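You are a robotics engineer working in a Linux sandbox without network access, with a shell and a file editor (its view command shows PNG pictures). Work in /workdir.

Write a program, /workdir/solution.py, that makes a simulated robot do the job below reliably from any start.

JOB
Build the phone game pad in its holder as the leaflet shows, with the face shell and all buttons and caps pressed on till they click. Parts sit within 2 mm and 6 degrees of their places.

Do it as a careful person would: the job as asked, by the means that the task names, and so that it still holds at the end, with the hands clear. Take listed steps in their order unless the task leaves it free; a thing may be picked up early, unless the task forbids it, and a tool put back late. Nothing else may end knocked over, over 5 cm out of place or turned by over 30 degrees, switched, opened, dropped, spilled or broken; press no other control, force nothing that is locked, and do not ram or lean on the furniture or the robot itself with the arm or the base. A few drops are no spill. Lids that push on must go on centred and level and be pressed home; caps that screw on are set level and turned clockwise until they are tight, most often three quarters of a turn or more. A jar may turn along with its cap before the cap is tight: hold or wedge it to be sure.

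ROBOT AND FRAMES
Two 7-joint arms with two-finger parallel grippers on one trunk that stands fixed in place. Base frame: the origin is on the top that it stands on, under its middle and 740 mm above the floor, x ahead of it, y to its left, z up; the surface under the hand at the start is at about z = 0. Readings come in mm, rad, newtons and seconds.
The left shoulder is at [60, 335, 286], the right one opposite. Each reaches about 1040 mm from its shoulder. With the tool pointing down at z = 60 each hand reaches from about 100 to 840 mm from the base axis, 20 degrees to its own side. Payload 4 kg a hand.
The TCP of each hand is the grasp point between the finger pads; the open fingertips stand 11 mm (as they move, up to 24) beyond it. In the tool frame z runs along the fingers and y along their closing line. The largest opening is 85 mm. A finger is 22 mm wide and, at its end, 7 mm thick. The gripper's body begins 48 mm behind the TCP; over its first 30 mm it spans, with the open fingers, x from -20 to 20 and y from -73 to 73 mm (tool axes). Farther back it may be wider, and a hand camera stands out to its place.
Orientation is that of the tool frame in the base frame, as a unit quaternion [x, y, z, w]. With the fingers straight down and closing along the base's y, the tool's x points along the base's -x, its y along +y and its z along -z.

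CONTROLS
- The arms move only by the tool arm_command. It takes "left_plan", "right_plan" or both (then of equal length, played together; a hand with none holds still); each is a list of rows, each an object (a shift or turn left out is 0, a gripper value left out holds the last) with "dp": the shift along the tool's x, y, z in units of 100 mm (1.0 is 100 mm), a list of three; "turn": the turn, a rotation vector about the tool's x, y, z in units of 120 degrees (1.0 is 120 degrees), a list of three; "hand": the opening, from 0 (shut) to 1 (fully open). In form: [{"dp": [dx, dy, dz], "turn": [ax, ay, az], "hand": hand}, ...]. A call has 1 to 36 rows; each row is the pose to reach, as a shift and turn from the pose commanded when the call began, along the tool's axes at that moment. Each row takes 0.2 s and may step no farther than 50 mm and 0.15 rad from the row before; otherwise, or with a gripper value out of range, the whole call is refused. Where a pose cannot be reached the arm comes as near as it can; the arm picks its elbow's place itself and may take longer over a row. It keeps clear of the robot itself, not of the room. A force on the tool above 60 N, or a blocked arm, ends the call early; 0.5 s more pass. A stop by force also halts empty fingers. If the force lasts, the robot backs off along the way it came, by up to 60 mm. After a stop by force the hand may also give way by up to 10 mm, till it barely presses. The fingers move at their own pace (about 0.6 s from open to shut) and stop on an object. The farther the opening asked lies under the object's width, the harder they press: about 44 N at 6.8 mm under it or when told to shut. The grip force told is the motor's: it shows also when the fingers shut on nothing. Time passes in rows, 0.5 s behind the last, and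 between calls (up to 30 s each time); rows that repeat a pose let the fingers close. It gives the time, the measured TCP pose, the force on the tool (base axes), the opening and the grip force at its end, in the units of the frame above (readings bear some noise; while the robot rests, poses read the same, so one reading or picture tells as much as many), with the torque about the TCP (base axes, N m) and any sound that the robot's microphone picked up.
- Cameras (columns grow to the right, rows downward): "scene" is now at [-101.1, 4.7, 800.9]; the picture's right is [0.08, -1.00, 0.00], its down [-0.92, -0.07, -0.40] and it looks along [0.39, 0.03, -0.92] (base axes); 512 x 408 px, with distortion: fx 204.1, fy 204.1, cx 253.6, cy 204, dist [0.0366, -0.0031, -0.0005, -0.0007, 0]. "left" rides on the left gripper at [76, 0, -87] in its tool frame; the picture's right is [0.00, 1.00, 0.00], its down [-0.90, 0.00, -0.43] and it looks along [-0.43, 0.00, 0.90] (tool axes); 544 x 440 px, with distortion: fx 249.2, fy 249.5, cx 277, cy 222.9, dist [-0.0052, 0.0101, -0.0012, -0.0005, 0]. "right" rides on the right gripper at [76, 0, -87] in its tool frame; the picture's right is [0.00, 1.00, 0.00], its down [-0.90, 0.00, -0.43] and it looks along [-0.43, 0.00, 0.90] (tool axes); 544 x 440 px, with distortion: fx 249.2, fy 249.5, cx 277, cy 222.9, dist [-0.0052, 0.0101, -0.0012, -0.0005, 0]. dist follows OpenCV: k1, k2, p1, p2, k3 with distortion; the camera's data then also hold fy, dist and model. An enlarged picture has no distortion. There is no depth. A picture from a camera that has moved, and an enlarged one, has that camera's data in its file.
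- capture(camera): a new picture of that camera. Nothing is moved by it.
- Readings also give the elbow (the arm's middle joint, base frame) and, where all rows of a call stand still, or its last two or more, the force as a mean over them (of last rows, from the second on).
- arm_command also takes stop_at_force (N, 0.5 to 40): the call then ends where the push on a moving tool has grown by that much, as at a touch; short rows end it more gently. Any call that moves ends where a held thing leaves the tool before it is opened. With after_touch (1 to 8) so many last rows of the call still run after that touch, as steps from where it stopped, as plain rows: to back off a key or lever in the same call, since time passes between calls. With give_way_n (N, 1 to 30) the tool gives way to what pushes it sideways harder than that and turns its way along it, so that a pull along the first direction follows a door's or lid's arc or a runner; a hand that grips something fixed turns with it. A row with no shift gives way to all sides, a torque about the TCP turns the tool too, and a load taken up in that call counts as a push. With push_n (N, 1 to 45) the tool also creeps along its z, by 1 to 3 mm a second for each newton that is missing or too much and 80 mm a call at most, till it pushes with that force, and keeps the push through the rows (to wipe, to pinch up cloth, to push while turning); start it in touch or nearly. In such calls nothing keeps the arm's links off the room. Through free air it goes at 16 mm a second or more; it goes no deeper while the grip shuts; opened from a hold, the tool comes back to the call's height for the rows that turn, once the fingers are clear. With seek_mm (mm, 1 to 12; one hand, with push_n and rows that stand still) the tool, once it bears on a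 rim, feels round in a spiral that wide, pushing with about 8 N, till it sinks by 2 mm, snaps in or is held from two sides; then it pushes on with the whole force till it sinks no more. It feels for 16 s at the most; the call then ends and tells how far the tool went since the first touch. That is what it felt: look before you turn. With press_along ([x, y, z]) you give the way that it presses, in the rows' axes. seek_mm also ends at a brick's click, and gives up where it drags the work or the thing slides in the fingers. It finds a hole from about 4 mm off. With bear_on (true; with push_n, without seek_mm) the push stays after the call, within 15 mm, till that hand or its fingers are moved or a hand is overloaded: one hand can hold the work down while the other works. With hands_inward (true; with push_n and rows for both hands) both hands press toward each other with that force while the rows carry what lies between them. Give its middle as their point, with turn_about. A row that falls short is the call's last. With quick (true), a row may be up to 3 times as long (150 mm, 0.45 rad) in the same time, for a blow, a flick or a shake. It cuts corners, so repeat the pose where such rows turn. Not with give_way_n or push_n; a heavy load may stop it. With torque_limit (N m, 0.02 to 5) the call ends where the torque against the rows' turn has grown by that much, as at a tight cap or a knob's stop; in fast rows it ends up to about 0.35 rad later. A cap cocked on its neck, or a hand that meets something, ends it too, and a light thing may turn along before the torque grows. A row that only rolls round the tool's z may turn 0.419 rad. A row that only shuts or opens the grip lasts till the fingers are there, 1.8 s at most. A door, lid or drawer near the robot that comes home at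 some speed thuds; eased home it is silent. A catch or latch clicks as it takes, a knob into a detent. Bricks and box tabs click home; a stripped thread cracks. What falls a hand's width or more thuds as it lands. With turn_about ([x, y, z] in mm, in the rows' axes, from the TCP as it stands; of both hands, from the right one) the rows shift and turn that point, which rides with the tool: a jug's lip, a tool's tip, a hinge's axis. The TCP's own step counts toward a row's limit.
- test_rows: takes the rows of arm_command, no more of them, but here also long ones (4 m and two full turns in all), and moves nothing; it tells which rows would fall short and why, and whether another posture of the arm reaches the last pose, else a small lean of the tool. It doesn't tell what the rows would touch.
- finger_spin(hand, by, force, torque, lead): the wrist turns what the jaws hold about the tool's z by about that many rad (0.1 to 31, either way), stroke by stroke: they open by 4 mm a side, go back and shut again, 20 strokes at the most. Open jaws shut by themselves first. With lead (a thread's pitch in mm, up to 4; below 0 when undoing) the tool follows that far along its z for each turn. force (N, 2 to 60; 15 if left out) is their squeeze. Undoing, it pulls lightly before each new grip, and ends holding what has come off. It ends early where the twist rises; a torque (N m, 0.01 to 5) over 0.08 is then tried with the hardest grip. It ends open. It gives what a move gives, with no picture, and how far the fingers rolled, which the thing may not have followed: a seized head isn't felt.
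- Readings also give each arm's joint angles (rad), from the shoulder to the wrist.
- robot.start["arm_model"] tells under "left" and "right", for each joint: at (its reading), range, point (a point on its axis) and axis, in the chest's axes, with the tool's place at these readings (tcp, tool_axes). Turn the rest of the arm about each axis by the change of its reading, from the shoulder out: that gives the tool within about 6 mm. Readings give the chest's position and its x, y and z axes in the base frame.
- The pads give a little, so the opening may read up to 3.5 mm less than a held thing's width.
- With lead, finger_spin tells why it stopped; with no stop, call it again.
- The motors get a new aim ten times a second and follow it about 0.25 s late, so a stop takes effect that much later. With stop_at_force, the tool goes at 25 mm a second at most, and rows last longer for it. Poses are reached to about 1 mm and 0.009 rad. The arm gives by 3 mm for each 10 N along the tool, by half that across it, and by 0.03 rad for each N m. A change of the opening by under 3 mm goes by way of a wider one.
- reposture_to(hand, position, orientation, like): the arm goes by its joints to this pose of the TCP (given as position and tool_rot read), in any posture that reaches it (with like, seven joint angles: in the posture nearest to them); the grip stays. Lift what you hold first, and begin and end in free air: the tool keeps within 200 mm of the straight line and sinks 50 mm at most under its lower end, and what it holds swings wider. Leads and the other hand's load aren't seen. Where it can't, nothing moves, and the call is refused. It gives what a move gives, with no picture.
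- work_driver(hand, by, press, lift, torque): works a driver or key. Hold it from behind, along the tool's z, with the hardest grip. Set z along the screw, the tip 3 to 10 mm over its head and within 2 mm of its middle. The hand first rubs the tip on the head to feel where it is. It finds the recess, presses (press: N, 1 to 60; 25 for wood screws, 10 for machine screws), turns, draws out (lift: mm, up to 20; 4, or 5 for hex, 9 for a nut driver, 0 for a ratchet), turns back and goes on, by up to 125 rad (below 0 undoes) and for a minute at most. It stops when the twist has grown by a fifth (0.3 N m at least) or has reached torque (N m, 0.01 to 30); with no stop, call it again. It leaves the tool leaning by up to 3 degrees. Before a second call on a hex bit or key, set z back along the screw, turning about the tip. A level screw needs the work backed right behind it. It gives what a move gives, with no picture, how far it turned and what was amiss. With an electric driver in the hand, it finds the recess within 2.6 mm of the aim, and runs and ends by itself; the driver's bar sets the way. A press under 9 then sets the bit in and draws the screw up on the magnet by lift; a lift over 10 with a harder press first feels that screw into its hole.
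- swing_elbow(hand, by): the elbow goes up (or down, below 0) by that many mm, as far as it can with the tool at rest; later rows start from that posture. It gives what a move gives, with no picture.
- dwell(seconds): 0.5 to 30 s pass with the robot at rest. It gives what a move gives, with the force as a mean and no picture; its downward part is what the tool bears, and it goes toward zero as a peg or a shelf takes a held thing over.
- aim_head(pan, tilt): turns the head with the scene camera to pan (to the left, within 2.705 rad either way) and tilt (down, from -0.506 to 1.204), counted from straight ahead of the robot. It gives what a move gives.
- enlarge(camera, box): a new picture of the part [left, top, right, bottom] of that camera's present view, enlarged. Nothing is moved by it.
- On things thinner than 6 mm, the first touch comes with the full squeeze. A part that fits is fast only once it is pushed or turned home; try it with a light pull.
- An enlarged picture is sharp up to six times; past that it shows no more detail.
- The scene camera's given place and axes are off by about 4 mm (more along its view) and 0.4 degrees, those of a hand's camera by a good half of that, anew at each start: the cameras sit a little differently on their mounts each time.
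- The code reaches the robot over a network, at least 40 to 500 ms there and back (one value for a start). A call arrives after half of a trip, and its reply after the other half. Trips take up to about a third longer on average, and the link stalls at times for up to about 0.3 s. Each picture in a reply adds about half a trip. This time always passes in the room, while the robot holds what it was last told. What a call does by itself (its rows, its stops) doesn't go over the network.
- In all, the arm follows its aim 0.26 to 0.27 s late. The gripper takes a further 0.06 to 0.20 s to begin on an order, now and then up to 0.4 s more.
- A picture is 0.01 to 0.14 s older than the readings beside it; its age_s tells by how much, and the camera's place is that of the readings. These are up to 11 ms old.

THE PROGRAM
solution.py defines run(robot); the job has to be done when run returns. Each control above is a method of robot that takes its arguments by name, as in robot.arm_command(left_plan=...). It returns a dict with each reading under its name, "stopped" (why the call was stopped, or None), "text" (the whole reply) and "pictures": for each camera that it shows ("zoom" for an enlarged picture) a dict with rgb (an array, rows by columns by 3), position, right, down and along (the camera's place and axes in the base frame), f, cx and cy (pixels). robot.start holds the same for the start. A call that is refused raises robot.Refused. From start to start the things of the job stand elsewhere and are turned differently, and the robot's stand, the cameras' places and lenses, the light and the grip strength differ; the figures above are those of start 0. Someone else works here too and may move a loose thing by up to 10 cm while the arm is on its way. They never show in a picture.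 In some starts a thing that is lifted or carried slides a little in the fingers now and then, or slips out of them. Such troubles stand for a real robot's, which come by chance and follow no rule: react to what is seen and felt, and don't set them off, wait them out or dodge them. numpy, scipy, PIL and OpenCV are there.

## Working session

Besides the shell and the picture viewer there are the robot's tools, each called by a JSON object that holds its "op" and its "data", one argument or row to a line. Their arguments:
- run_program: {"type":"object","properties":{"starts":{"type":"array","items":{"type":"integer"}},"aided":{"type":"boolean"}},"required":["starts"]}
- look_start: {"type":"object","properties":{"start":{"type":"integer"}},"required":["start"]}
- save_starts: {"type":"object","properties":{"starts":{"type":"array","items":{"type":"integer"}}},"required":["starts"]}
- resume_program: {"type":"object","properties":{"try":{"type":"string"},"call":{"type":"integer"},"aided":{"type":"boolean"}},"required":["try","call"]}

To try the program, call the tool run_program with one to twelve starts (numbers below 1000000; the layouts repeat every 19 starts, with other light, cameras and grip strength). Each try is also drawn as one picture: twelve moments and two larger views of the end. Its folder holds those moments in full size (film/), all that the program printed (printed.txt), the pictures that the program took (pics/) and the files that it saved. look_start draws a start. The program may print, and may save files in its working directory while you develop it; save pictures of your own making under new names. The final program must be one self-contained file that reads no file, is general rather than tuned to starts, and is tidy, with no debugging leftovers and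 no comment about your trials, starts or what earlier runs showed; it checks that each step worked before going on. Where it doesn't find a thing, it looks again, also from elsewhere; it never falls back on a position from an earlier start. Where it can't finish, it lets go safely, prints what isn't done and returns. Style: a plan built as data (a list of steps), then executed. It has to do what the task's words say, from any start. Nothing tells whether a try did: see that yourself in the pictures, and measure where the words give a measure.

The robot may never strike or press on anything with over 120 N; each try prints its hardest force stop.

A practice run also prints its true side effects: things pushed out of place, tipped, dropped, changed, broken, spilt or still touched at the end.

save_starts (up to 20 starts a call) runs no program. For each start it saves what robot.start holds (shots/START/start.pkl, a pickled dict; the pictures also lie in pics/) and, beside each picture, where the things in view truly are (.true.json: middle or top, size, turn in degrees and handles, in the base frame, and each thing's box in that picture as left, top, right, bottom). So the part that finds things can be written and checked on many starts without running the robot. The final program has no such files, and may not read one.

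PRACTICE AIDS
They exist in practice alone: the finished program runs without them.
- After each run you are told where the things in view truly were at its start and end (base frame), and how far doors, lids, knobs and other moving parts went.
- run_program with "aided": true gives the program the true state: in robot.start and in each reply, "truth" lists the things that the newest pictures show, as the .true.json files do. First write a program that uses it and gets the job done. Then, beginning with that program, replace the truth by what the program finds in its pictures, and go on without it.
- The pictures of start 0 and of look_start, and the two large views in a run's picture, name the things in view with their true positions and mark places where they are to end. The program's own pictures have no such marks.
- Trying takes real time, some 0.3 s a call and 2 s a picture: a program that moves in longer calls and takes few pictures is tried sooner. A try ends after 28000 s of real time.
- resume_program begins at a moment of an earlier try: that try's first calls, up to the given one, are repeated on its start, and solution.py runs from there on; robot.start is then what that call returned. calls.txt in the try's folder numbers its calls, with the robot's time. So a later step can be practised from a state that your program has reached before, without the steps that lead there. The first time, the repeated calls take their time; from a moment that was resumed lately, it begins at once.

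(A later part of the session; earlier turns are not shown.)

```bash
cd /workdir; cat src/f_plan.py
```

```text
# ---------------------------------------------------------------- finding ways

HOVER = 65.0                      # from how far back the hand comes to a grip
CARRY = 28.0                      # how high a part is carried
LIMB = 58.0                       # the radius of an arm's links
LEAN = np.radians(67.5)           # how far the hand can lean with its fingertips on the mat


@dataclass
class Grip:
    """A way to take a part."""
    arm: Arm
    hold: np.ndarray              # the tool's pose in the part's frame
    width: float                  # of the part between the fingers
    turn: float = 0.0             # says which of the part's like poses is meant
    rough: bool = False           # whether the part may turn as the fingers shut
    opening: float = 0.0          # of the fingers on their way to the part
    deep: float = 0.0             # how much deeper than planned the fingers have taken it


def hold_at(frame, shift, width, tilt=0.0):
    """The tool's pose with the lowest point of the fingertips on a frame's x axis, and the hand leaning by tilt."""
    rise = 5 * (np.cos(tilt) + abs(np.sin(tilt)))
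    return frame @ pose(shift, 0, rise) @ lean(tilt) @ pose(-6 * np.sign(tilt), 0, fingertip(width) - 5) @ DOWN


def contacts(shape, span):
    """Points all over the two sides at which the fingers meet a part."""
    points = shape.points if span.knob is None else span.knob
    sides = [points[y > y.max() - 0.15] for y in np.outer([1, -1], points @ span.frame[:3, 1])]
    return [np.linspace(side.mean(0), side, 8).reshape(-1, 3) for side in sides]


def bite(sides, hold, width):
    """How far inside the rims of both pads, up to 5 mm, the fingers bear on these sides."""
    pads = [carry(inv(hold), side).T for side in sides]
    return min(5, *[np.minimum(11 - np.abs(x), fingertip(width) - z).max() for x, _, z in pads])


def setting(thing, hold, most=LEAN):
    """How a held thing is to meet the mat: as nearly upright as the hand can lean."""
    if not thing.astray:
        return np.eye(4)
    up = inv(hold)[:3, 2]
    needed = wrap(np.arctan2(up[0], -up[2]) - 0.7 * PI) + 0.7 * PI
    angle = np.clip(needed, -0.6, most)
    lie = lean(-angle if needed < 1.3 * PI and abs(up[1]) < 0.7 else 0) @ DOWN @ inv(hold)
    return pose(*-carry(lie, thing.shape.middle)[:2], -carry(lie, thing.shape.points)[:, 2].min()) @ lie


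def off_table(tool, width):
    """The tool's pose, raised if need be so that the hand is clear of the table."""
    hand = hand_model(round(width))
    return pose(z=max(0, 0.4 - carry(tool, hand.fingers)[:, 2].min(), 2 - carry(tool, hand.body)[:, 2].min())) @ tool


def toppling(shape, lie):
    """A cost for the chance that a part does not come to stand upright if it is let go in this pose."""
    askew = tilt_of(lie)
    if shape.flat:
        return 4 * askew + 25 * max(0, askew - 1.3)
    foot = shape.points[shape.points[:, 2] < 0.1] @ -lie[2, :3]
    tipping = np.arctan2(foot.max() + 1e-6, shape.middle[2] * np.sin(askew))
    return min(7, 9 * (askew / tipping) ** 2) + 8 * max(0, askew - 1.5)


def stray_holds(thing, frame, held, span, solids):
    """The holds, each with a cost, with the fingers closing along a frame's y and pressing a thing into the held pose.

    A good hold has both pads well on the thing, and sets it down upright without letting it fall.
    """
    shape, width = thing.shape, span.width
    sides, fingers = contacts(shape, span), hand_model(round(width + 2)).fingers
    tips = fingers[fingers[:, 2] > fingertip(width) - 7][::2]
    reached = carry(inv(frame) @ thing.place, np.vstack(sides))
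    (back, _, bottom), (front, _, top) = reached.min(0), reached.max(0)
    shifts = np.linspace(-45, 45, 7) if front - back > 60 else np.arange(-12, 12.1, 2) * (1 + (front - back) / 24)
    tilts = (0, 0.1, 0.2, -0.3, 0.33, 0.5, -0.6, 0.7)
    for tilt, shift, tip in product(tilts, shifts, np.arange(top - 3, bottom - 6, -1.3)):
        tool = off_table(hold_at(frame @ pose(z=tip), shift + (back + front) / 2, width, tilt), width)
        depth, hold = bite(sides, inv(thing.place) @ tool, width), inv(held) @ tool
        if depth < 2.6 or clearance(carry(tool, tips), solids, 1) < 0.6:
            continue
        if span.knob is not None and clearance(carry(hold, fingers), shape.pieces, 1) < 0.6:
            continue
        lie = setting(thing, hold)
        fall = (off_table(lie @ hold, width) - lie @ hold)[2, 3]
        yield toppling(shape, lie) + 0.45 * fall + 1.5 * (5 - depth) + 1.5 * abs(tilt) + 0.03 * abs(shift), hold


def stray_ways(thing):
    """The ways to close the fingers on a thing that lies anyhow, the best first.

    Each is a frame with the fingers closing along its y, the thing's pose once they have shut, and the span.
    After the thing's own spans come rough ones, across any level axis, on the whole of it or on its top.
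    """
    shape, ways = thing.shape, []
    for span, turn in product(shape.spans if shape.period else shape.spans[:1], hand_turns(shape)):
        span = span._replace(frame=pose(z=shape.middle[2] - span.frame[2, 3]) @ span.frame @ pose(yaw=turn))
        (x, y, slope), up, middle = (thing.place @ span.frame)[:3, 1:].T
        for roll in {0, np.arcsin(slope) * (abs(slope) > 0.14)} if abs(slope) < 0.6 else ():
            frame = pose(*middle, np.arctan2(-x, y)) @ twist([0, 0, 0, roll, 0, 0])
            tipped = np.arctan2(up @ frame[:3, 0], up @ frame[:3, 2])
            cost = 6 * abs(slope) - abs(roll) + 4 * (-2.7 < tipped < -0.5) + span.width / 50
            ways.append((cost, frame, frame @ lean(tipped) @ inv(span.frame), span, False))
    surface = np.vstack([shape.points] + [piece.faces[:, :3] for piece in shape.pieces])
    heights = carry(thing.place, surface)[:, 2]
    knobs = (9, shape.points), (12, surface[heights > heights.max() - 5.5])
    for (cost, knob), yaw in product(knobs, np.arange(24) * PI / 12):
        frame = pose(*thing.middle, yaw)
        y = carry(inv(frame) @ thing.place, knob)[:, 1]
        frame = frame @ pose(y=(y.min() + y.max()) / 2)
        span = Span(inv(thing.place) @ frame, np.ptp(y), knob)
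        one, other = contacts(shape, span)
        if 6 < span.width < 45:
            ways.append((cost + norm(np.cross(one[0] - other[0], span.frame[:3, 1])), frame, thing.place, span, True))
    return [way[1:] for way in sorted(ways, key=lambda w: w[0])]


def drawn_back(tool, by=HOVER):
    return tool @ pose(z=-by)


def above(tool, by=CARRY):
    return pose(z=by) @ tool


def like_turns(shape):
    return np.arange(0, 2 * PI - 0.01, shape.period or PI / 12)


def hand_turns(shape):
    """The turns of the hand that leave a span of the shape as it is."""
    return {*like_turns(shape).round(4), round(PI, 4)}


def open_spans(thing):
    """The spans of an upright thing in which the fingertips stay over the table."""
    return [span for span in thing.shape.spans if (thing.place @ span.frame)[2, 3] > 0]


class Planner:
    """Works out grips, viewpoints and routes that keep the arms clear of everything known."""

    def __init__(self, rig, table):
        self.rig, self.table = rig, table
        self.failures = []            # arms with the poses at which they have failed

    def has_failed(self, arm, tool, within):
        return any(failed is arm and np.abs(place - tool)[:3, :3].max() < 0.2 and apart(place, tool) < within
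                   for failed, place in self.failures)

    def obstacles(self, arm, but=None):
        """The solids on the table, the other arm where it waits, and the arm's own foot."""
        other = self.rig.other(arm)
        return self.table.solids(but) + other.solids(other.parked) + arm.solids(arm.parked)[:1]

    @staticmethod
    def hand_room(tool, width, solids, enough=6.0):
        """The fingers' distance from the solids; the rest of the hand has to keep farther off."""
        hand = hand_model(round(width))
        body = carry(tool, hand.body)
        return min(clearance(carry(tool, hand.fingers), solids, enough),
                   clearance(body, solids, enough + 4) - 4, 3 * body[:, 2].min())

    def arm_room(self, arm, joints, solids):
        """The links' distance from the solids."""
        _, ends = arm.bones(joints)
        axis = np.linspace(ends[1:-1], ends[2:], 12).reshape(-1, 3)
        return clearance(axis, solids[:-1], LIMB + 30) - LIMB

    def reaches(self, arm, tools, solids):
        """The arm's posture at the first of these poses, if it can take them all; else None."""
        postures = []
        for tool in tools:
            postures.append(arm.posture(tool))
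            if postures[-1] is None or self.arm_room(arm, postures[-1], solids) < 0:
                return None
        return postures[0] if np.ptp(postures, axis=0).max() < 1.2 else None

    def approach_room(self, tool, width, opening, solids):
        """The room that the hand has on its way down to a grip and while it shuts."""
        room = self.hand_room(tool, width, solids)
        for back in (0, 8, 30, HOVER):
            if room > 0:
                room = min(room, self.hand_room(drawn_back(tool, back), opening, solids))
        return room

    def seat_holds(self, step, span):
        """The holds with which the fingers fit in at a step's seat, each with a cost."""
        table, width, holds = self.table, span.width, []
        seat = table.seat(step) @ pose(z=step.let_go)
        solids = HOLDER.solids + [s.at(place) for done, place in table.built.items() for s in done.shape.solids]
        shifts = (0, -14, 14) if width > 50 else (0, -3, 3, -6, 6)
        for turn, shift in product(hand_turns(step.shape), shifts):
            hold = hold_at(span.frame @ pose(yaw=turn), shift, width)
            room = min(clearance(carry(seat @ hold, hand_model(round(opening)).fingers), solids, 2.5)
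                       for opening in (width, width + 3))
            if room > 0.7:
                holds.append((abs(shift) / max(shifts) - room, hold))
        return holds

    def direct_grip(self, thing, step):
        """The best grip with which one arm can both take the thing and put it in its seat."""
        span, options = open_spans(thing)[0], []
        obstacles = {arm: self.obstacles(arm, thing) for arm in self.rig.arms}
        for arm, (cost, hold) in product(self.rig.arms, self.seat_holds(step, span)):
            seat = arm.holder @ self.table.seat(step) @ pose(z=step.let_go) @ hold
            there = self.reaches(arm, [drawn_back(seat, CARRY), seat], obstacles[arm])
            for turn in like_turns(thing.shape) if there is not None else ():
                tool = thing.place @ pose(yaw=turn) @ hold
                roll = -arm.outward * wrap(yaw_of(tool) - arm.bearing(tool[:, 3]))
                effort = abs(roll - there[6]) + 0.5 * abs(roll - arm.joints[6]) + 0.3 * abs(roll)
                reach = norm(tool[:2, 3] - arm.base) + norm(seat[:2, 3] - arm.base)
                idle = np.abs(arm.joints - arm.parked).max() < 0.05
                options.append((2 * cost + 0.5 * effort + reach / 400 + 1.5 * idle, Grip(arm, hold, span.width, turn)))
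        return self.first_fit(thing, options)

    def any_grip(self, thing):
        """The best grip with which an arm can lift the thing at all, with the hand leaning if need be."""
        shape, options = thing.shape, []
        for k, span in enumerate(open_spans(thing)[:3 if shape.period else 1]):
            frame = pose(z=min(0, 1.3 - span.frame[2, 3]) if span.knob is None else 0) @ span.frame
            shifts = (0, -20, 20, -40, 40) if span.width > 50 else (0, -3, 3, -6, 6)
            for shift, tilt in product(shifts, np.radians([0, -15, 15, -25, 25, -35, 35, -42, 42, -50, 50])):
                depth = bite(contacts(shape, span), hold_at(frame, shift, span.width, tilt), span.width)
                cost = k + abs(shift) / max(shifts) + 6 * abs(tilt) - depth
                for arm, turn in product(self.rig.arms, hand_turns(shape)) if depth > 2.6 else ():
                    hold = hold_at(frame @ pose(yaw=turn), shift, span.width, tilt)
                    options.append((cost + norm(thing.place[:2, 3] - arm.base) / 400, Grip(arm, hold, span.width)))
        return self.first_fit(thing, options)

    def stray_grip(self, thing):
        """A grip on a thing that lies anyhow, if possible one that can stand it up again.

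        The thing's pose is made to agree with the way in which the shut fingers will hold it.
        """
        near = [solid for solid in self.table.solids(thing) if solid.distance(thing.middle) < thing.shape.size + 25]
        for frame, held, span, rough in stray_ways(thing):
            options = [(cost + norm(frame[:2, 3] - arm.base) / 400, Grip(arm, hold, span.width, rough=rough))
                       for cost, hold in stray_holds(thing, frame, held, span, near) for arm in self.rig.arms]
            grip = self.first_fit(thing, options, held)
            if grip:
                thing.place = held
                return grip
        return None

    def first_fit(self, thing, options, held=None):
        """The cheapest of the options, given as cost and grip, that has room; or None."""
        best, obstacles = (np.inf, None), {arm: self.obstacles(arm, thing) for arm in self.rig.arms}
        for cost, grip in sorted(options, key=lambda o: o[0]):
            if cost >= best[0]:
                break
            tool, solids = self.tool_at(thing.place if held is None else held, grip), obstacles[grip.arm]
            if not grip.arm.may_reach(tool) or self.has_failed(grip.arm, tool, 10):
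                continue
            for spare, extra in ((10, 0), (5, 1.5), (3, 4)):
                room = self.approach_room(tool, grip.width, grip.width + spare, solids)
                total = cost + extra + max(0, 4 - room) if room > 0.8 else np.inf
                if total < best[0] and self.reaches(grip.arm, [drawn_back(tool), tool], solids) is not None:
                    best = (total, replace(grip, opening=grip.width + spare))
        return best[1]

    @staticmethod
    def tool_at(place, grip):
        """The tool's pose for a grip on a thing at this pose."""
        return off_table(place @ pose(yaw=grip.turn) @ grip.hold, grip.width)

    def free_places(self, thing, grip):
        """Poses on the mat to set a held thing down at, from where it can be taken to its seat; the best first."""
        arm, table, shape = grip.arm, self.table, thing.shape
        free = table.mat & ~table.unseen & ~footprints(table.solids(thing), 0)
        room = 2 * cv2.distanceTransform(np.uint8(free), cv2.DIST_L2, 3)
        seat = table.holder @ table.seat(next(step for step in table.pending() if step.shape is shape))
        finishers = [a for a in self.rig.arms if 250 < norm(seat[:2, 3] - a.base) < 700] or self.rig.arms
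        solids, options = self.obstacles(arm, thing), []
        for i, j in np.argwhere(room[::8, ::8] > shape.radius + 16) * 8:
            spot = np.array([CELL_X[i, j], CELL_Y[i, j]])
            if norm(spot) > 190 and any(280 < norm(spot - a.base) < 650 for a in finishers):
                way = norm(spot - seat[:2, 3]) + 0.5 * norm(spot - arm.tool[:2, 3])
                cost = way - 5 * min(room[i, j] - shape.radius, 50)
                best, rate = (arm.bearing(spot), 150) if thing.astray else (yaw_of(arm.tool), 40)
                options += [(cost + rate * abs(yaw), *spot, 0, best + yaw) for yaw in np.arange(-5, 7) * PI / 6]
        for most in (LEAN, 1.05, 0.85, 0.4) if thing.astray else (0,):
            lie = setting(thing, grip.hold, most)
            lie = pose(yaw=-yaw_of(lie @ grip.hold)) @ lie
            held = self.tool_at(lie, grip)
            for spot in (pose(*option[1:]) for option in sorted(options)):
                tool = spot @ held
                if (arm.may_reach(tool) and not self.has_failed(arm, tool, 70)
                        and self.approach_room(tool, grip.width, grip.width + 8, solids) > 4.5
                        and self.reaches(arm, [above(tool), tool, above(drawn_back(tool, 20))], solids) is not None):
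                    yield spot @ lie

    def viewpoint(self, arm, point, height, yaws, aside=0.0, slants=(0.25, 0.0, 0.5)):
        """A pose of the tool, at about this height, from which its camera sees the point; or None."""
        solids = self.obstacles(arm)
        for z, slant, yaw in product((height, height + 70, height + 140), slants, yaws):
            tool = pose(*point[:2], z, yaw) @ pose(slant * (z + 87) - 76, aside) @ DOWN
            if self.hand_room(tool, WIDEST, solids, 20) < 15:
                continue
            joints = self.reaches(arm, [tool], solids)
            if joints is not None:
                sight = arm.sight(tool)
                sight.blockers += self.table.tall + solids[len(self.table.solids()):] + arm.solids(joints)[1:3]
                if sight.shows(np.array([point])).all():
                    return tool
        return None

    def route(self, arm, target, load=None, but=None):
        """The postures by which the arm gets to a pose, with the points of a load in the tool's frame."""
        start, goal = arm.joints, arm.posture(target)
        if goal is None:
            raise Refusal('the %s arm cannot get there' % arm.side)
        solids, width = self.obstacles(arm, but), arm.width

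        def room(joints):
            tool = arm.forward(joints)[0]
            points = carry(tool, hand_model(round(width)).fingers[::7] if load is None else load)
            return min(self.hand_room(tool, width, solids, 15), self.arm_room(arm, joints, solids) + 10,
                       clearance(points, solids, 15), points[:, 2].min() - 11)

        @lru_cache(None)
        def clear(i, j):
            a, b = stations[i], stations[j]
            count = int(np.abs(b - a)[:6].max() / 0.04 + abs(b - a)[6] / 0.2) + 3
            least = min(room(a), room(b), 13) - 2
            return all(room(q) > least for q in np.roll(np.linspace(a, b, count)[1:-1], count // 2, 0))

        stations = [start, goal]
        if clear(0, 1):
            return [goal]
        stations += [q for q in self.waypoints(arm, target, goal) if q is not None and room(q) > 10]
        lengths = norm(np.array(stations)[:, None, :6] - np.array(stations)[:, :6]) + 0.2
        for _ in range(2500):
            toward, way = dijkstra(lengths, indices=1, return_predecessors=True)[1], [0]
            if toward[0] < 0:
                break
            while way[-1] != 1:
                way.append(toward[way[-1]])
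            blocked = next((leg for leg in zip(way, way[1:]) if not clear(*leg)), None)
            if blocked is None:
                return [stations[k] for k in way[1:]]
            lengths[blocked] = lengths[blocked[::-1]] = np.inf
        raise Refusal('the %s arm finds no way there' % arm.side)

    @staticmethod
    def waypoints(arm, target, goal):
        """Postures round both ends of a move, over the straight way and on arcs between them."""
        for end, dx, dy, dz in product((arm.tool, target), (-90, 0, 60), (-70, 0, 70), (0, 70)):
            yield arm.posture(pose(dx, dy, dz) @ end)
        for share, lift in product((0.25, 0.5, 0.75), (40, 120)):
            yield arm.posture(above(between(arm.tool, target, share), lift))
        level = max(arm.tool[2, 3], target[2, 3])
        for share, lift in product((0.08, 0.3, 0.5, 0.7, 0.92), (0, 20, 60, 150)):
            joints = arm.joints + share * (goal - arm.joints)
            for _ in range(3):
                tool = arm.forward(joints)[0]
                joints[1] -= (level + lift - tool[2, 3]) / max(norm(tool[:2, 3] - arm.base), 200)
            yield joints if abs(joints[1]) < 2 else None
        for radius, z in product((270, 350, 450, 580), (level, level + 50, level + 130, 400)):
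            joints = arm.posture(pose(arm.base[0] + radius, arm.base[1], z) @ DOWN)
            for share in (0, 0.5, 1) if joints is not None else ():
                shoulder, *_, wrist = arm.joints + share * (goal - arm.joints)
                yield np.r_[shoulder, joints[1:6], wrist]

    def waiting_posture(self, arm):
        """A posture high up and as far out to the arm's own side as the walls allow."""
        for bearing in arm.outward * np.radians([60, 45, 30, 15]):
            tool = pose(*arm.base, 330, bearing) @ pose(x=290) @ DOWN
            if self.hand_room(tool, WIDEST, self.table.tall, 30) > 25:
                return arm.posture(tool)
        return arm.parked
```

```bash
cd /workdir; sed -n 1,330p src/g_work.py
```

```text
# ---------------------------------------------------------------- looking round

class Scout:
    """Moves the arms about and finds out where things are."""

    def __init__(self, rig):
        self.rig = rig
        self.table = self.planner = None
        self.lens = None              # the head camera's view
        self.head = np.eye(4)         # the correction of its place
        self.held = None              # the thing in a hand, with its grip

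    def travel(self, arm, target):
        """Takes the tool to a pose by a clear route, with the other arm out of the way."""
        self.park(self.rig.other(arm))
        self.drive(arm, target)

    def drive(self, arm, target):
        thing, load = None, None
        if self.held and self.held[1].arm is arm:
            thing, grip = self.held
            load = carry(inv(grip.hold), thing.shape.body.corners)
        route = self.planner.route(arm, target, load, thing)
        for joints in route[:-1]:
            arm.swing(joints, arm.forward(joints)[0])
        if np.abs(route[-1] - arm.joints).max() > 0.01:
            arm.swing(route[-1], target)

    def park(self, arm):
        if np.abs(arm.joints - arm.parked).max() > 0.05:
            self.drive(arm, arm.forward(arm.parked)[0])

    def head_pictures(self):
        """The table in enlarged pictures of the head camera."""
        self.rig.call('aim_head', pan=0.0, tilt=1.1)
        self.lens = View(self.rig.call('capture', camera='scene')['pictures']['scene'])
        cells = [spots(rounded(290, 335, 0, x, y), 0) for x in (620, 350, 80) for y in range(-660, 661, 330)]
        return [self.rig.enlarge('scene', self.lens, cell) for cell in cells]

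    def overhead(self, views):
        return Overhead(views, MAST + [s for arm in self.rig.arms for s in arm.solids(arm.joints)])

    def set_up(self):
        """Finds the fixed things, calibrates the cameras on the holder and looks for the parts."""
        for arm in self.rig.arms:
            target = pose(arm.base[0] + 270, arm.base[1], 430) @ DOWN
            arm.parked = arm.posture(target)
            arm.swing(arm.parked, target)
        pictures = self.head_pictures()
        hiding = MAST + [s for arm in self.rig.arms for s in arm.solids(arm.joints)]
        self.table = Table(Overhead([View(p) for p in pictures], hiding))
        close = self.rig.enlarge('scene', self.lens, carry(self.table.holder, spots(rounded(230, 140), 12)))
        self.planner = Planner(self.rig, self.table)
        for arm in self.rig.arms:
            arm.parked = self.planner.waiting_posture(arm)
        for arm in self.rig.arms[::-1]:
            if not (self.calibrate(arm, 0.0) or self.calibrate(arm, 0.3)):
                raise Trouble('the %s camera does not show the holder well' % arm.side)
        holder = self.rig.arms[0].holder
        self.head = calibrate([View(close)], HOLDER, holder, np.zeros(6), depth=0, doubt=4.5)[0]
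        log('head', untwist(self.head) * [1, 1, 1, 1e3, 1e3, 1e3])  #D
        views = [View(p, self.head) for p in pictures]
        self.table = self.planner.table = Table(Overhead(views, hiding))
        self.table.holder = holder
        self.table.find_parts(Overhead(views, hiding))
        log('missing', [s.name for s in self.table.missing()])  #D
        for t in self.table.loose:  #D
            log(t.shape.name, t.place[:3, 3].round(), np.degrees(yaw_of(t.place)).round())  #D

    def calibrate(self, arm, turn):
        """Finds how the hand's camera sits on its mount, and where this arm has the holder; tells whether it has."""
        holder, views, tools = self.table.holder, [], []
        bearing = arm.bearing(holder[:, 3]) + turn
        for roll, height, aside in ((-2.3, 190, 50), (-1.4, 90, -20), (-0.5, 170, -50), (0.5, 90, 20), (1.4, 150, 60),
                                    (2.3, 110, -40)):
            yaws = bearing + roll + np.array([0, 0.3, -0.3, 0.6, -0.6])
            tool = self.planner.viewpoint(arm, holder[:3, 3] + [0, 0, 12], height, yaws, aside)
            if tool is not None and self.visit(arm, tool):
                views.append(arm.look(carry(holder, spots(rounded(215, 125), 12))))
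                tools.append(arm.tool)
        if len(views) < 3:
            return False
        slope = np.vstack([np.c_[tool[:3, :3], np.eye(3, 2)] for tool in tools])
        gaps = np.concatenate([(tool - view.told)[:3, 3] for tool, view in zip(tools, views)])
        arm.offset = pose(*np.linalg.lstsq(slope, gaps, rcond=None)[0][3:])
        for view in views:
            view.camera = view.told = arm.offset @ view.told
        arm.correction, arm.holder, shares = calibrate(views, HOLDER, holder, (20, 20, 0, 0, 0, 0.1))
        log(arm.side, 'calibrated', arm.offset[:2, 3], untwist(arm.correction) * [1, 1, 1, 1e3, 1e3, 1e3], arm.holder[:2, 3], np.degrees(yaw_of(arm.holder)), shares)  #D
        if shares.min() < 0.45:
            return False
        mounts = [inv(tool) @ view.told @ arm.correction for tool, view in zip(tools, views)]
        arm.mount = mounts[0] @ twist(np.mean([untwist(inv(mounts[0]) @ m) for m in mounts], 0))
        around = carry(arm.holder, rim(rounded(240, 150), 0, gap=5)[:, :3])
        arm.mat = np.median(tints_of(np.vstack([view.at(around, view.rgb) for view in views])), 0)
        self.table.holder = arm.holder
        return True

    def view_from_above(self, point, height):
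        """Brings a hand's camera over a point; gives the arm, or None."""
        for arm in sorted(self.rig.arms, key=lambda a: norm(point[:2] - a.base)):
            yaws = arm.bearing(point) + np.array([0, 0.8, -0.8, 1.6, -1.6, 2.4, -2.4])
            tool = self.planner.viewpoint(arm, point, height, yaws)
            if tool is not None and self.visit(arm, tool):
                return arm
        return None

    def look_round(self, point):
        """Looks for missing parts round a point of the table, with a hand's camera."""
        arm = self.view_from_above(point, 190)
        if arm:
            self.table.find_parts(self.overhead([arm.look(spots(circle(150, *point[:2]), 0))]))

    def visit(self, arm, tool):
        """Goes to a viewpoint; tells whether there was a way."""
        try:
            self.travel(arm, tool)
        except Refusal:
            return False
        return True

    def explore(self, shapes):
        """Looks at the suspects and into the places not yet seen, until none of these shapes is missing."""
        table = self.table
        table.unseen &= ~footprints(table.fixed() + [arm.solids(arm.parked)[0] for arm in self.rig.arms], 8)
        for _ in range(15):
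            open_cells = ndimage.binary_erosion(table.unseen, iterations=3) & table.inner
            if not any(table.missing()[shape] for shape in shapes):
                break
            if table.suspects:
                point, shape = table.suspects.pop(0)
                log('suspect', point, shape.name)  #D
                thing = table.missing()[shape] and self.examine(shape, point, 30)
                table.loose += [thing] if thing else []
            elif open_cells.any():
                weight = cv2.GaussianBlur(np.float32(open_cells), (0, 0), 25) * open_cells * (1.2 - CELL_X / AHEAD)
                cell = np.unravel_index(weight.argmax(), weight.shape)
                point = np.array([CELL_X[cell], CELL_Y[cell], 5.0])
                log('explore', point, [s.name for s in table.missing()])  #D
                table.unseen &= np.hypot(CELL_X - point[0], CELL_Y - point[1]) > 35
                self.look_round(point)

    def survey(self):
        """Looks again where the loose parts lie, as far as the head camera shows the table.

        A part that is not recognised counts as still there unless bare mat shows in its place.
        """
        for arm in self.rig.arms:
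            self.park(arm)
        view, table = self.overhead([View(p, self.head) for p in self.head_pictures()]), self.table
        before, table.loose = table.loose, [thing for thing in table.loose if thing.astray or thing.doubtful]
        table.unseen = table.mat.copy()
        table.find_parts(view)
        for old in before:
            there = [thing for thing in table.loose if old.overlaps(thing)]
            outline = view.silhouette([old.body], 0)
            if not there and table.missing()[old.shape] and (view.plain & outline).sum() <= outline.sum() / 2:
                table.loose.append(old)
            elif there and there[0].shape is old.shape and apart(there[0].place, old.place) < 5:
                there[0].doubtful = old.doubtful
        log('survey: missing', [s.name for s in table.missing()])  #D

    def views_round(self, shape, point, reach):
        """Pictures from several sides of the space within reach of a point, each with its odds for the shape."""
        def viewpoints(arm):
            tools = (self.planner.viewpoint(arm, point, point[2] + 45 + 1.3 * reach, yaws, slants=(0.5, 0.35, 0.15))
                     for yaws in arm.bearing(point) + np.add.outer([-2.1, 0, 2.1], [0, 0.4, -0.4, 0.8, -0.8]))
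            return arm, [tool for tool in tools if tool is not None]

        arm, tools = max(map(viewpoints, self.rig.arms), key=lambda v: len(v[1]) - norm(point[:2] - v[0].base) / 1000)
        views = []
        for tool in tools:
            if self.visit(arm, tool):
                if arm.width < WIDEST - 5:
                    arm.open_to(WIDEST)
                view = arm.look(np.vstack([spots(circle(reach, *point[:2]), point[2] + z) for z in (-10, 10)]))
                known = painted(view, self.table.distractions() + [*enumerate(view.blockers[:6], 200)])
                view.odds = odds_of(view, shape, arm.mat, point, known)
                view.blockers += self.table.cover
                views.append(view)
        return views

    def candidates(self, shape, point, reach):
        """The poses, the best first and each with its rating, in which a part may lie within reach of a point."""
        views, found = self.views_round(shape, point, reach), []
        if len(views) < 2:
            return []
        for lead in [*gather(views, shape, point, reach, self.table.fixed(finely=True)), point]:
            place, rating = attitude(views, shape, lead, self.table.ground, self.table.open_seats())
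            if not self.table.has(Thing(shape, place)):
                found.append((place, rating))
                if rating > 0.74:
                    break
        found.sort(key=lambda f: -f[1])
        for place, rating in found:  #D
            log('candidate', len(RECORD) - len(views), len(views), shape.name, reach, carry(place, shape.middle), 'tilt', np.degrees(tilt_of(place)), 'rating', rating)  #D
        for k in range(len(views) if found else 0):  #D
            RECORD[-1 - k] += (shape.name, found[0][0])  #D
        self.note_case(shape, point, reach, len(views), found)  #D
        return found

    def note_case(self, shape, point, reach, n, found):  #D
        t = self.table  #D
        CASES.append(dict(shape=shape.name, point=point, reach=reach, first=len(RECORD) - n, n=n, holder=t.holder, mat={a.side: a.mat for a in self.rig.arms}, built=[(PLAN.index(s), p) for s, p in t.built.items()], loose=[(x.shape.name, x.place) for x in t.loose], rests={s.name: [vars(p) for p in v] for s, v in t.rests.items()}, tall=[vars(p) for p in t.tall], found=found, truth=self.rig.readings.get('truth')))  #D

    def examine(self, shape, point, reach=0):
        """Looks for a part that lies anyhow at a point or within reach of it; gives it, or None."""
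        leads = [carry(place, shape.middle) for place, rating in self.candidates(shape, point, reach)
                 if rating > 0.47] if reach else [point]
        for lead in leads[:2]:
            for place, rating in self.candidates(shape, lead, shape.radius + 14)[:1]:
                if rating > 0.55:
                    return self.table.thing_at(shape, place)
        return None

    def leads(self, shape, point, near):
        """Where a lost part may be, as points with a reach: where it was last seen, on the holder, then anywhere.

        Before the last, the table is looked over from above, which may turn the part up.
        """
        table = self.table
        if near:
            yield point, 0
        yield point * [1, 1, 0] + [0, 0, 10], 125
        if norm(point[:2] - table.holder[:2, 3]) > 20:
            yield table.holder[:3, 3] + [0, 0, 25], 110
        self.survey()
        self.explore([shape])
        cells = np.dstack([CELL_X, CELL_Y])[45::90, 45::90][table.mat[45::90, 45::90]]
        for cell in sorted(cells, key=lambda c: norm(c - point[:2])):
            yield np.r_[cell, 10], 125

    def track(self, shape, point, near=False):
        """Looks for a part that has fallen or toppled near a point; gives it if it was seen from close by."""
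        self.table.traces[shape] = point
        for lead, reach in self.leads(shape, point, near):
            if not self.table.missing()[shape]:
                return None
            thing = self.examine(shape, lead, reach)
            if thing:
                self.table.loose.append(thing)
                return thing
        return None

    def find(self, shape):
        """Looks for a part of which there is no trace."""
        self.explore([shape])
        if self.table.missing()[shape]:
            self.track(shape, self.table.traces.get(shape, self.table.holder[:3, 3]))
        if not any(thing.shape is shape for thing in self.table.loose):
            raise Trouble('no %s is to be found' % shape.name)

    def inspect(self, arm, thing):
        """Measures a loose thing from close by; tells whether it stands there."""
        shape = thing.shape
        view = arm.look(carry(thing.place, shape.body.corners * [1 + 12 / shape.radius, 1 + 12 / shape.radius, 1]))
        guesses = [pose(*thing.place[:2, 3], z, yaw_of(thing.place)) for z in {0.0, shape.rest}]
        try:
            place, share = max((recognise(view, shape, g, 12, 0.2) for g in guesses), key=lambda f: f[1])
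        except Trouble:
            return False
        log('inspect', len(RECORD) - 1, shape.name, place[:3, 3], np.degrees(yaw_of(place)), 'moved', apart(place, thing.place), 'share', share)  #D
        if share > 0.55:
            thing.place = place
            self.table.note_stands()
        return share > 0.55

    def look_again(self, thing):
        """Looks for a thing that is not where or as it was thought to be."""
        table, point = self.table, thing.place[:3, 3] * [1, 1, 0] + [0, 0, 5]
        table.loose.remove(thing)
        table.mistaken = table.mistaken[-3:] + [thing]
        self.look_round(point)
        if table.missing()[thing.shape]:
            self.track(thing.shape, point)


# ---------------------------------------------------------------- doing the job

class Worker(Scout):
    """Carries the plan out."""

    def choose(self, things, step):
        """The thing to take next and the grip, if there is one; also tells whether that grip serves for the seat."""
        things = sorted(things, key=lambda t: apart(t.place, self.table.holder))
        for direct, thing in product((True, False), things):
            grip = self.planner.direct_grip(thing, step) if direct else self.planner.any_grip(thing)
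            if grip:
                return thing, grip, direct
        return things[0], None, False

    @contextmanager
    def trying(self, arm, tool):
        """Notes a pose of the tool as one to avoid if what is done there goes wrong."""
        try:
            yield
        except Trouble as trouble:
            if not isinstance(trouble, Slip):
                self.planner.failures.append((arm, tool))
            raise

    def approach(self, thing, grip):
        """Brings the hand over a thing and measures it from there; tells whether the grip still suits."""
        before, tool = thing.place, self.planner.tool_at(thing.place, grip)
        log('grip', grip.arm.side, tool[:3, 3], np.degrees(yaw_of(tool)), 'opening', grip.opening, 'hold', untwist(grip.hold @ DOWN))  #D
        with self.trying(grip.arm, tool):
            self.travel(grip.arm, drawn_back(tool))
        grip.arm.open_to(min(WIDEST, grip.width + 30) if thing.shape.large else grip.opening)
        if not self.inspect(grip.arm, thing):
            self.look_again(thing)
            return False
        tool, solids = self.planner.tool_at(thing.place, grip), self.planner.obstacles(grip.arm, thing)
        return (norm((before - thing.place)[:3, 3]) < 6 and abs(wrap(yaw_of(before) - yaw_of(thing.place))) < 0.3
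                and self.planner.approach_room(tool, grip.width, grip.opening, solids) > 0.5)

    def grasp(self, thing, grip, tool):
        """Brings the fingers round a thing and shuts them."""
        arm, slack = grip.arm, 1.5 * thing.astray
        arm.move(drawn_back(tool, 22), width=grip.opening)
        arm.settle(drawn_back(tool, 22))
        thing.doubtful = True
        touched = arm.feel(tool, 4, 3)
        if not touched and norm((arm.tool - tool)[:3, 3]) > 0.9:
            touched = arm.feel(tool, 4)
        log('at grip', touched, untwist(inv(tool) @ arm.tool) * [1, 1, 1, 57, 57, 57], arm.read('ft_force'))  #D
        if norm((arm.tool - tool)[:3, 3]) > (1.4 + slack if touched else 2.5):
            arm.move(drawn_back(tool, 22), 8)
            raise Trouble('something is in the way of the fingers')
        least = 6 if grip.rough else grip.width
        arm.open_to(least - 7)
```

```bash
cd /workdir; sed -n 330,606p src/g_work.py; cat src/z_dev.py
```

```text
        arm.open_to(least - 7)
        log('shut', arm.width, arm.read('finger_force'), untwist(inv(tool) @ arm.tool) * [1, 1, 1, 57, 57, 57])  #D
        if not max(least - 3.5, 3) < arm.width < grip.width + 1.5 + slack:
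            arm.open_to(grip.opening)
            arm.move(drawn_back(tool, 22), 8)
            raise Trouble('the fingers did not get the %s' % thing.shape.name)

    def pick(self, thing, grip):
        """Takes a thing that has just been measured, and lifts it."""
        arm, tool = grip.arm, self.planner.tool_at(thing.place, grip)
        with self.trying(arm, tool):
            self.grasp(thing, grip, tool)
        shift = untwist(inv(arm.tool) @ thing.place @ pose(yaw=grip.turn) @ grip.hold)
        self.held = thing, replace(grip, hold=grip.hold @ pose(-shift[0], 0, -shift[2]), turn=0.0, deep=-shift[2])
        self.table.loose.remove(thing)
        self.rig.sounds = []
        arm.move(above(arm.tool, 12), 6)
        arm.move(drawn_back(tool, -CARRY / tool[2, 2]))

    def slid(self):
        """How far the held thing has shifted in the fingers."""
        thing, grip = self.held
        place, corners = grip.arm.tool @ inv(grip.hold), thing.shape.body.corners
        view = grip.arm.look(carry(place, corners * 1.3))
        view.camera = grip.arm.tool @ grip.arm.mount
        seen, share = fit([view], thing.shape, place, (1, 1, 0, 0, 0, 0.03), (2, 1.2, 0.8, 0.5, 0.4))
        log('in hand', len(RECORD) - 1, untwist(inv(grip.arm.tool) @ seen @ grip.hold)[[0, 1, 5]] * [1, 1, 57], 'share', share, 'width', grip.arm.width)  #D
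        RECORD[-1] = RECORD[-1][:5] + (view.camera,) + RECORD[-1][6:] + (thing.shape.name, place)  #D
        return norm(carry(seen, corners) - carry(place, corners)).max() if share > 0.45 else np.inf

    def let_go(self, spare):
        grip, self.held = self.held[1], None
        grip.arm.open_to(grip.width + spare)

    def set_down(self):
        """Sets the held thing down on a free part of the mat."""
        thing, grip = self.held
        arm = grip.arm
        for place in islice(self.planner.free_places(thing, grip), 8):
            tool = self.planner.tool_at(place, grip)
            if self.visit(arm, above(tool)):
                break
            self.planner.failures.append((arm, tool))
        else:
            raise Trouble('there is no free place for the %s' % thing.shape.name)
        log('set down', place[:3, 3], 'tilt', np.degrees(tilt_of(place)), 'lean', 180 - np.degrees(tilt_of(tool)), 'fall', (tool - place @ grip.hold)[2, 3])  #D
        with self.trying(arm, tool):
            arm.move(above(tool, 12))
            arm.feel(above(tool, -6), 2.5, 1.2)
        log('on mat', (arm.tool - tool)[:3, 3], arm.read('ft_force'))  #D
        place = pose(*(arm.tool - tool)[:2, 3]) @ place
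        self.table.loose.append(Thing(thing.shape, place, astray=thing.astray, doubtful=thing.astray))
        self.let_go(8)
        arm.move(above(drawn_back(arm.tool, 10), 2), 5)
        arm.move(above(drawn_back(tool, 20)))

    def rescue(self, thing):
        """Takes a thing that is astray and stands it on the mat, or turns it toward that."""
        grip = self.planner.stray_grip(thing)
        if not grip:
            self.planner.failures.clear()
            thing.doubtful = True
            raise Trouble('no hand can get at the %s' % thing.shape.name)
        tool = self.planner.tool_at(thing.place, grip)
        log('stray grip', grip.arm.side, tool[:3, 3], 'width', grip.width, grip.opening, 'lean', 180 - np.degrees(tilt_of(tool)), 'rough' * grip.rough)  #D
        with self.trying(grip.arm, tool):
            self.travel(grip.arm, drawn_back(tool))
        if apart(thing.place, self.table.holder) < 80 + thing.shape.radius:
            self.table.shake()
        self.pick(thing, grip)
        self.set_down()

    def insert(self, step):
        """Puts the held thing in its seat and lets go of it."""
        def proud():
            return (arm.tool - tool)[2, 3] > step.let_go + max(1.3, 0.25 * step.depth)

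        def lean_on():
            arm.move(drawn_back(arm.tool, -2.5), 1)
            log('leant', untwist(inv(tool) @ arm.tool) * [1, 1, 1, 57, 57, 57], arm.read('ft_force'))  #D

        thing, grip = self.held
        arm, seat = grip.arm, self.table.seat(step)
        tool = arm.holder @ seat @ grip.hold
        tool = pose(*getattr(self, 'test', (0, 0))) @ tool  #D
        self.travel(arm, drawn_back(tool, CARRY))
        if self.slid() > 2:
            raise Trouble('the %s has slid in the fingers' % thing.shape.name)
        arm.settle(drawn_back(tool, step.depth + 4))
        log('over seat', untwist(inv(tool) @ arm.tool) * [1, 1, 1, 57, 57, 57])  #D
        arm.feel(drawn_back(tool, step.let_go + grip.deep if step.let_go else -4), 8, 1.5)
        log('in seat', untwist(inv(tool) @ arm.tool) * [1, 1, 1, 57, 57, 57], arm.read('ft_force'), 'deep', grip.deep)  #D
        for remedy in (lean_on, arm.seek, lean_on):
            if proud():
                remedy()
        if proud():
            raise Trouble('the %s does not go in' % thing.shape.name)
        if apart(arm.tool, tool) > 0.7 and not step.press:
            arm.aim = arm.tool
            arm.settle(pose(z=(arm.tool - tool)[2, 3]) @ tool, 0.5)
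            log('centred', untwist(inv(tool) @ arm.tool) * [1, 1, 1, 57, 57, 57], arm.read('ft_force'))  #D
        self.table.built[step] = seat
        self.let_go(3.5)
        arm.move(drawn_back(arm.tool, 10), 5)
        arm.move(drawn_back(tool, 40))

    def press(self, arm, step):
        """Presses a part with the shut fingers; tells whether it has clicked."""
        def clicked():
            return self.rig.sounds.count('snap') > self.rig.sounds.count('pop')

        top = arm.holder @ self.table.built[step] @ pose(z=step.shape.height + fingertip(0))
        top = pose(*top[:3, 3], yaw_of(arm.tool)) @ DOWN
        arm.open_to(0)
        arm.settle(drawn_back(top, 10), 0.6)
        for force in (step.press, 2 * step.press):
            arm.feel(top @ pose(z=0.4 * force + 2), force, 1)
            log('press', force, untwist(inv(top) @ arm.tool)[:3], arm.read('ft_force'))  #D
            if clicked() or (arm.tool - top)[2, 3] > 4.5:
                break
        arm.move(drawn_back(top, 40))
        return clicked()

    def sits(self, arm, step):
        """Looks whether a step's part is in its place."""
        shape, place = step.shape, arm.holder @ self.table.built[step]
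        view = arm.look(carry(place, shape.body.corners * (1 + 14 / shape.radius)))
        seen, share = fit([view], shape, place, UPRIGHT, (2, 1.2, 0.8, 0.5, 0.4))
        log('placed', len(RECORD) - 1, untwist(inv(place) @ seen)[[0, 1, 5]] * [1, 1, 57], share)  #D
        RECORD[-1] += (shape.name, place)  #D
        good = share > 0.5 and apart(seen, place) < 1.9 and abs(wrap(yaw_of(seen) - yaw_of(place))) < 0.09
        if good and shape.large:
            self.table.built[step] = inv(arm.holder) @ seen
        return good

    def secure(self, step, arm=None):
        """Presses the part in a step's seat on, if it has to click, and checks it; else the step counts as not done.

        A plain part that sits in its place but does not click is upside down.
        """
        table = self.table
        seat = Thing(step.shape, table.holder @ table.built[step])
        arm = arm or self.view_from_above(seat.middle, 100)
        if not arm:
            raise Trouble('no hand gets to the %s' % step.shape.name)
        clicked = step.press and self.press(arm, step)
        arm.open_to(WIDEST if step.shape.large else 40)
        sits = self.sits(arm, step)
        if clicked or (sits and not step.press):
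            table.checked |= {*table.built} if step.shape.large else {step}
            return
        print('TAKE BACK', sits)  #D
        del table.built[step]
        table.shake()
        if sits and step.shape.plain:
            table.loose.append(Thing(step.shape, seat.place @ step.shape.overturn, astray=True))
        else:
            self.track(step.shape, seat.middle, near=True)

    def reconsider(self, thing):
        """Looks at a thing from several sides, and puts down how it lies.

        The ends of a plain part look much alike, so it is taken not to have turned end over end.
        """
        shape, table = thing.shape, self.table
        table.loose.remove(thing)
        seen = self.examine(shape, thing.middle)
        if not seen:
            self.track(shape, thing.middle)
        elif shape.plain and seen.place[:3, 2] @ thing.place[:3, 2] < -0.2:
            log('tracked the other way up')  #D
            table.loose.append(table.thing_at(shape, seen.place @ shape.overturn))
        else:
            table.loose.append(seen)

    def advance(self):
        """Does the next thing that brings the plan on."""
        table = self.table
        for thing in table.loose:
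            if thing.astray:
                return self.reconsider(thing) if thing.doubtful else self.rescue(thing)
        for step in reversed(table.built):
            if step not in table.checked:
                return self.secure(step)
        step = table.pending()[0]
        things = [thing for thing in table.loose if thing.shape is step.shape]
        if not things:
            return self.find(step.shape)
        for thing in things:
            if thing.doubtful:
                return self.reconsider(thing)
        thing, grip, direct = self.choose(things, step)
        if not grip:
            thing.astray = True
        elif self.approach(thing, grip):
            self.pick(thing, grip)
            if not direct:
                return self.set_down()
            self.insert(step)
            self.secure(step, grip.arm)

    def retrieve(self, shape, point):
        """Finds a part that has slipped out of the fingers at a point; it may have fallen into its seat."""
        table = self.table
        if norm(point[:2] - table.holder[:2, 3]) < 130 + shape.radius:
            table.shake()
        thing = self.track(shape, point)
        for step in takewhile(lambda step: step.shape is shape, table.pending()):
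            if thing and table.seats(thing, step):
                log('in its seat')  #D
                table.loose.remove(thing)
                table.built[step] = table.seat(step)

    def recover(self, trouble):
        """Gets the hands free and clear after something went wrong, and finds out how things lie."""
        thing, grip = self.held or (None, None)
        if thing and isinstance(trouble, Slip):
            log('SLIP at', grip.arm.tool[:3, 3], self.rig.readings['clock'])  #D
            self.table.traces[thing.shape] = grip.arm.tool[:3, 3]
            self.let_go(10)
        for arm in self.rig.arms:
            if arm.tool[2, 3] < 90:
                arm.move(above(arm.tool, min(CARRY, 95 - arm.tool[2, 3])), 8)
        if self.held:
            self.set_down()
        elif thing:
            self.retrieve(thing.shape, self.table.traces[thing.shape])
        elif not isinstance(trouble, Refusal) and not any(thing.astray for thing in self.table.loose):
            self.survey()

    def work(self):
        """Does the steps of the plan in their order."""
        tries, task = Counter(), partial(self.explore, list(self.table.missing()))
        while self.table.undone():
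            step = self.table.undone()[0]
            self.checkpoint(step, tries)  #D
            tries[step] += 1
            if tries[step] > 50:
                raise Trouble('the %s does not come to its place' % step.shape.name)
            try:
                task()
                task = self.advance
            except Trouble as trouble:
                print('Recovering at the %s: %s' % (step.shape.name, trouble))
                task = partial(self.recover, trouble)

    def checkpoint(self, step, tries):  #D
        if not tries[step]:  #D
            import state  #D
            state.save(globals(), self, PLAN.index(step))  #D
            print('---', PLAN.index(step), step.shape.name, self.rig.readings['clock'], 'call', self.rig.calls)  #D

    def finish(self):
        """Sets down what is still held and takes the hands clear."""
        self.rig.deadline = self.rig.readings['clock'] + 200
        if self.held:
            try:
                self.recover(None)
            except Trouble:
                if self.held:
                    arm = self.held[1].arm
                    arm.feel(pose(z=-arm.tool[2, 3]) @ arm.tool, 3, 5)
                    self.let_go(10)
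                    arm.move(drawn_back(arm.tool))
        for arm in self.rig.arms:
            self.park(arm)


def run(robot):
    worker = Worker(Rig(robot))
    for stage in (lambda: (worker.set_up(), worker.work()), worker.finish):
        try:
            stage()
        except (Trouble, Overdue) as trouble:
            print('Stopped:', trouble)
    left = worker.table.undone() if worker.table else PLAN
    print('Not done: ' + ', '.join(step.shape.name for step in left) if left else 'The game pad is built.')


def run(robot):
    import sys, pickle, traceback
    sys.path.insert(0, '/workdir/dev')
    import state
    try:
        if robot.start['clock'] > 0:
            worker, first = state.load(globals(), robot)
            KEYS.update(robot.start)
            worker.rig.readings.update(robot.start)
        else:
            worker, first = Worker(Rig(robot)), 0
            worker.set_up()
        if 'experiment' in globals() and experiment(worker, first):
            return
        try:
            worker.work()
        except (Trouble, Overdue) as e:
            print('STOPPED', e)
        worker.finish()
        print('DONE', worker.rig.readings['clock'], [s.shape.name for s in worker.table.undone()])
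    except Exception:
        print('CRASH', traceback.format_exc()[-1500:])
    finally:
        pickle.dump(RECORD, open('record.pkl', 'wb'))
        pickle.dump(CASES, open('cases.pkl', 'wb'))
        print('.' * 1500)
```

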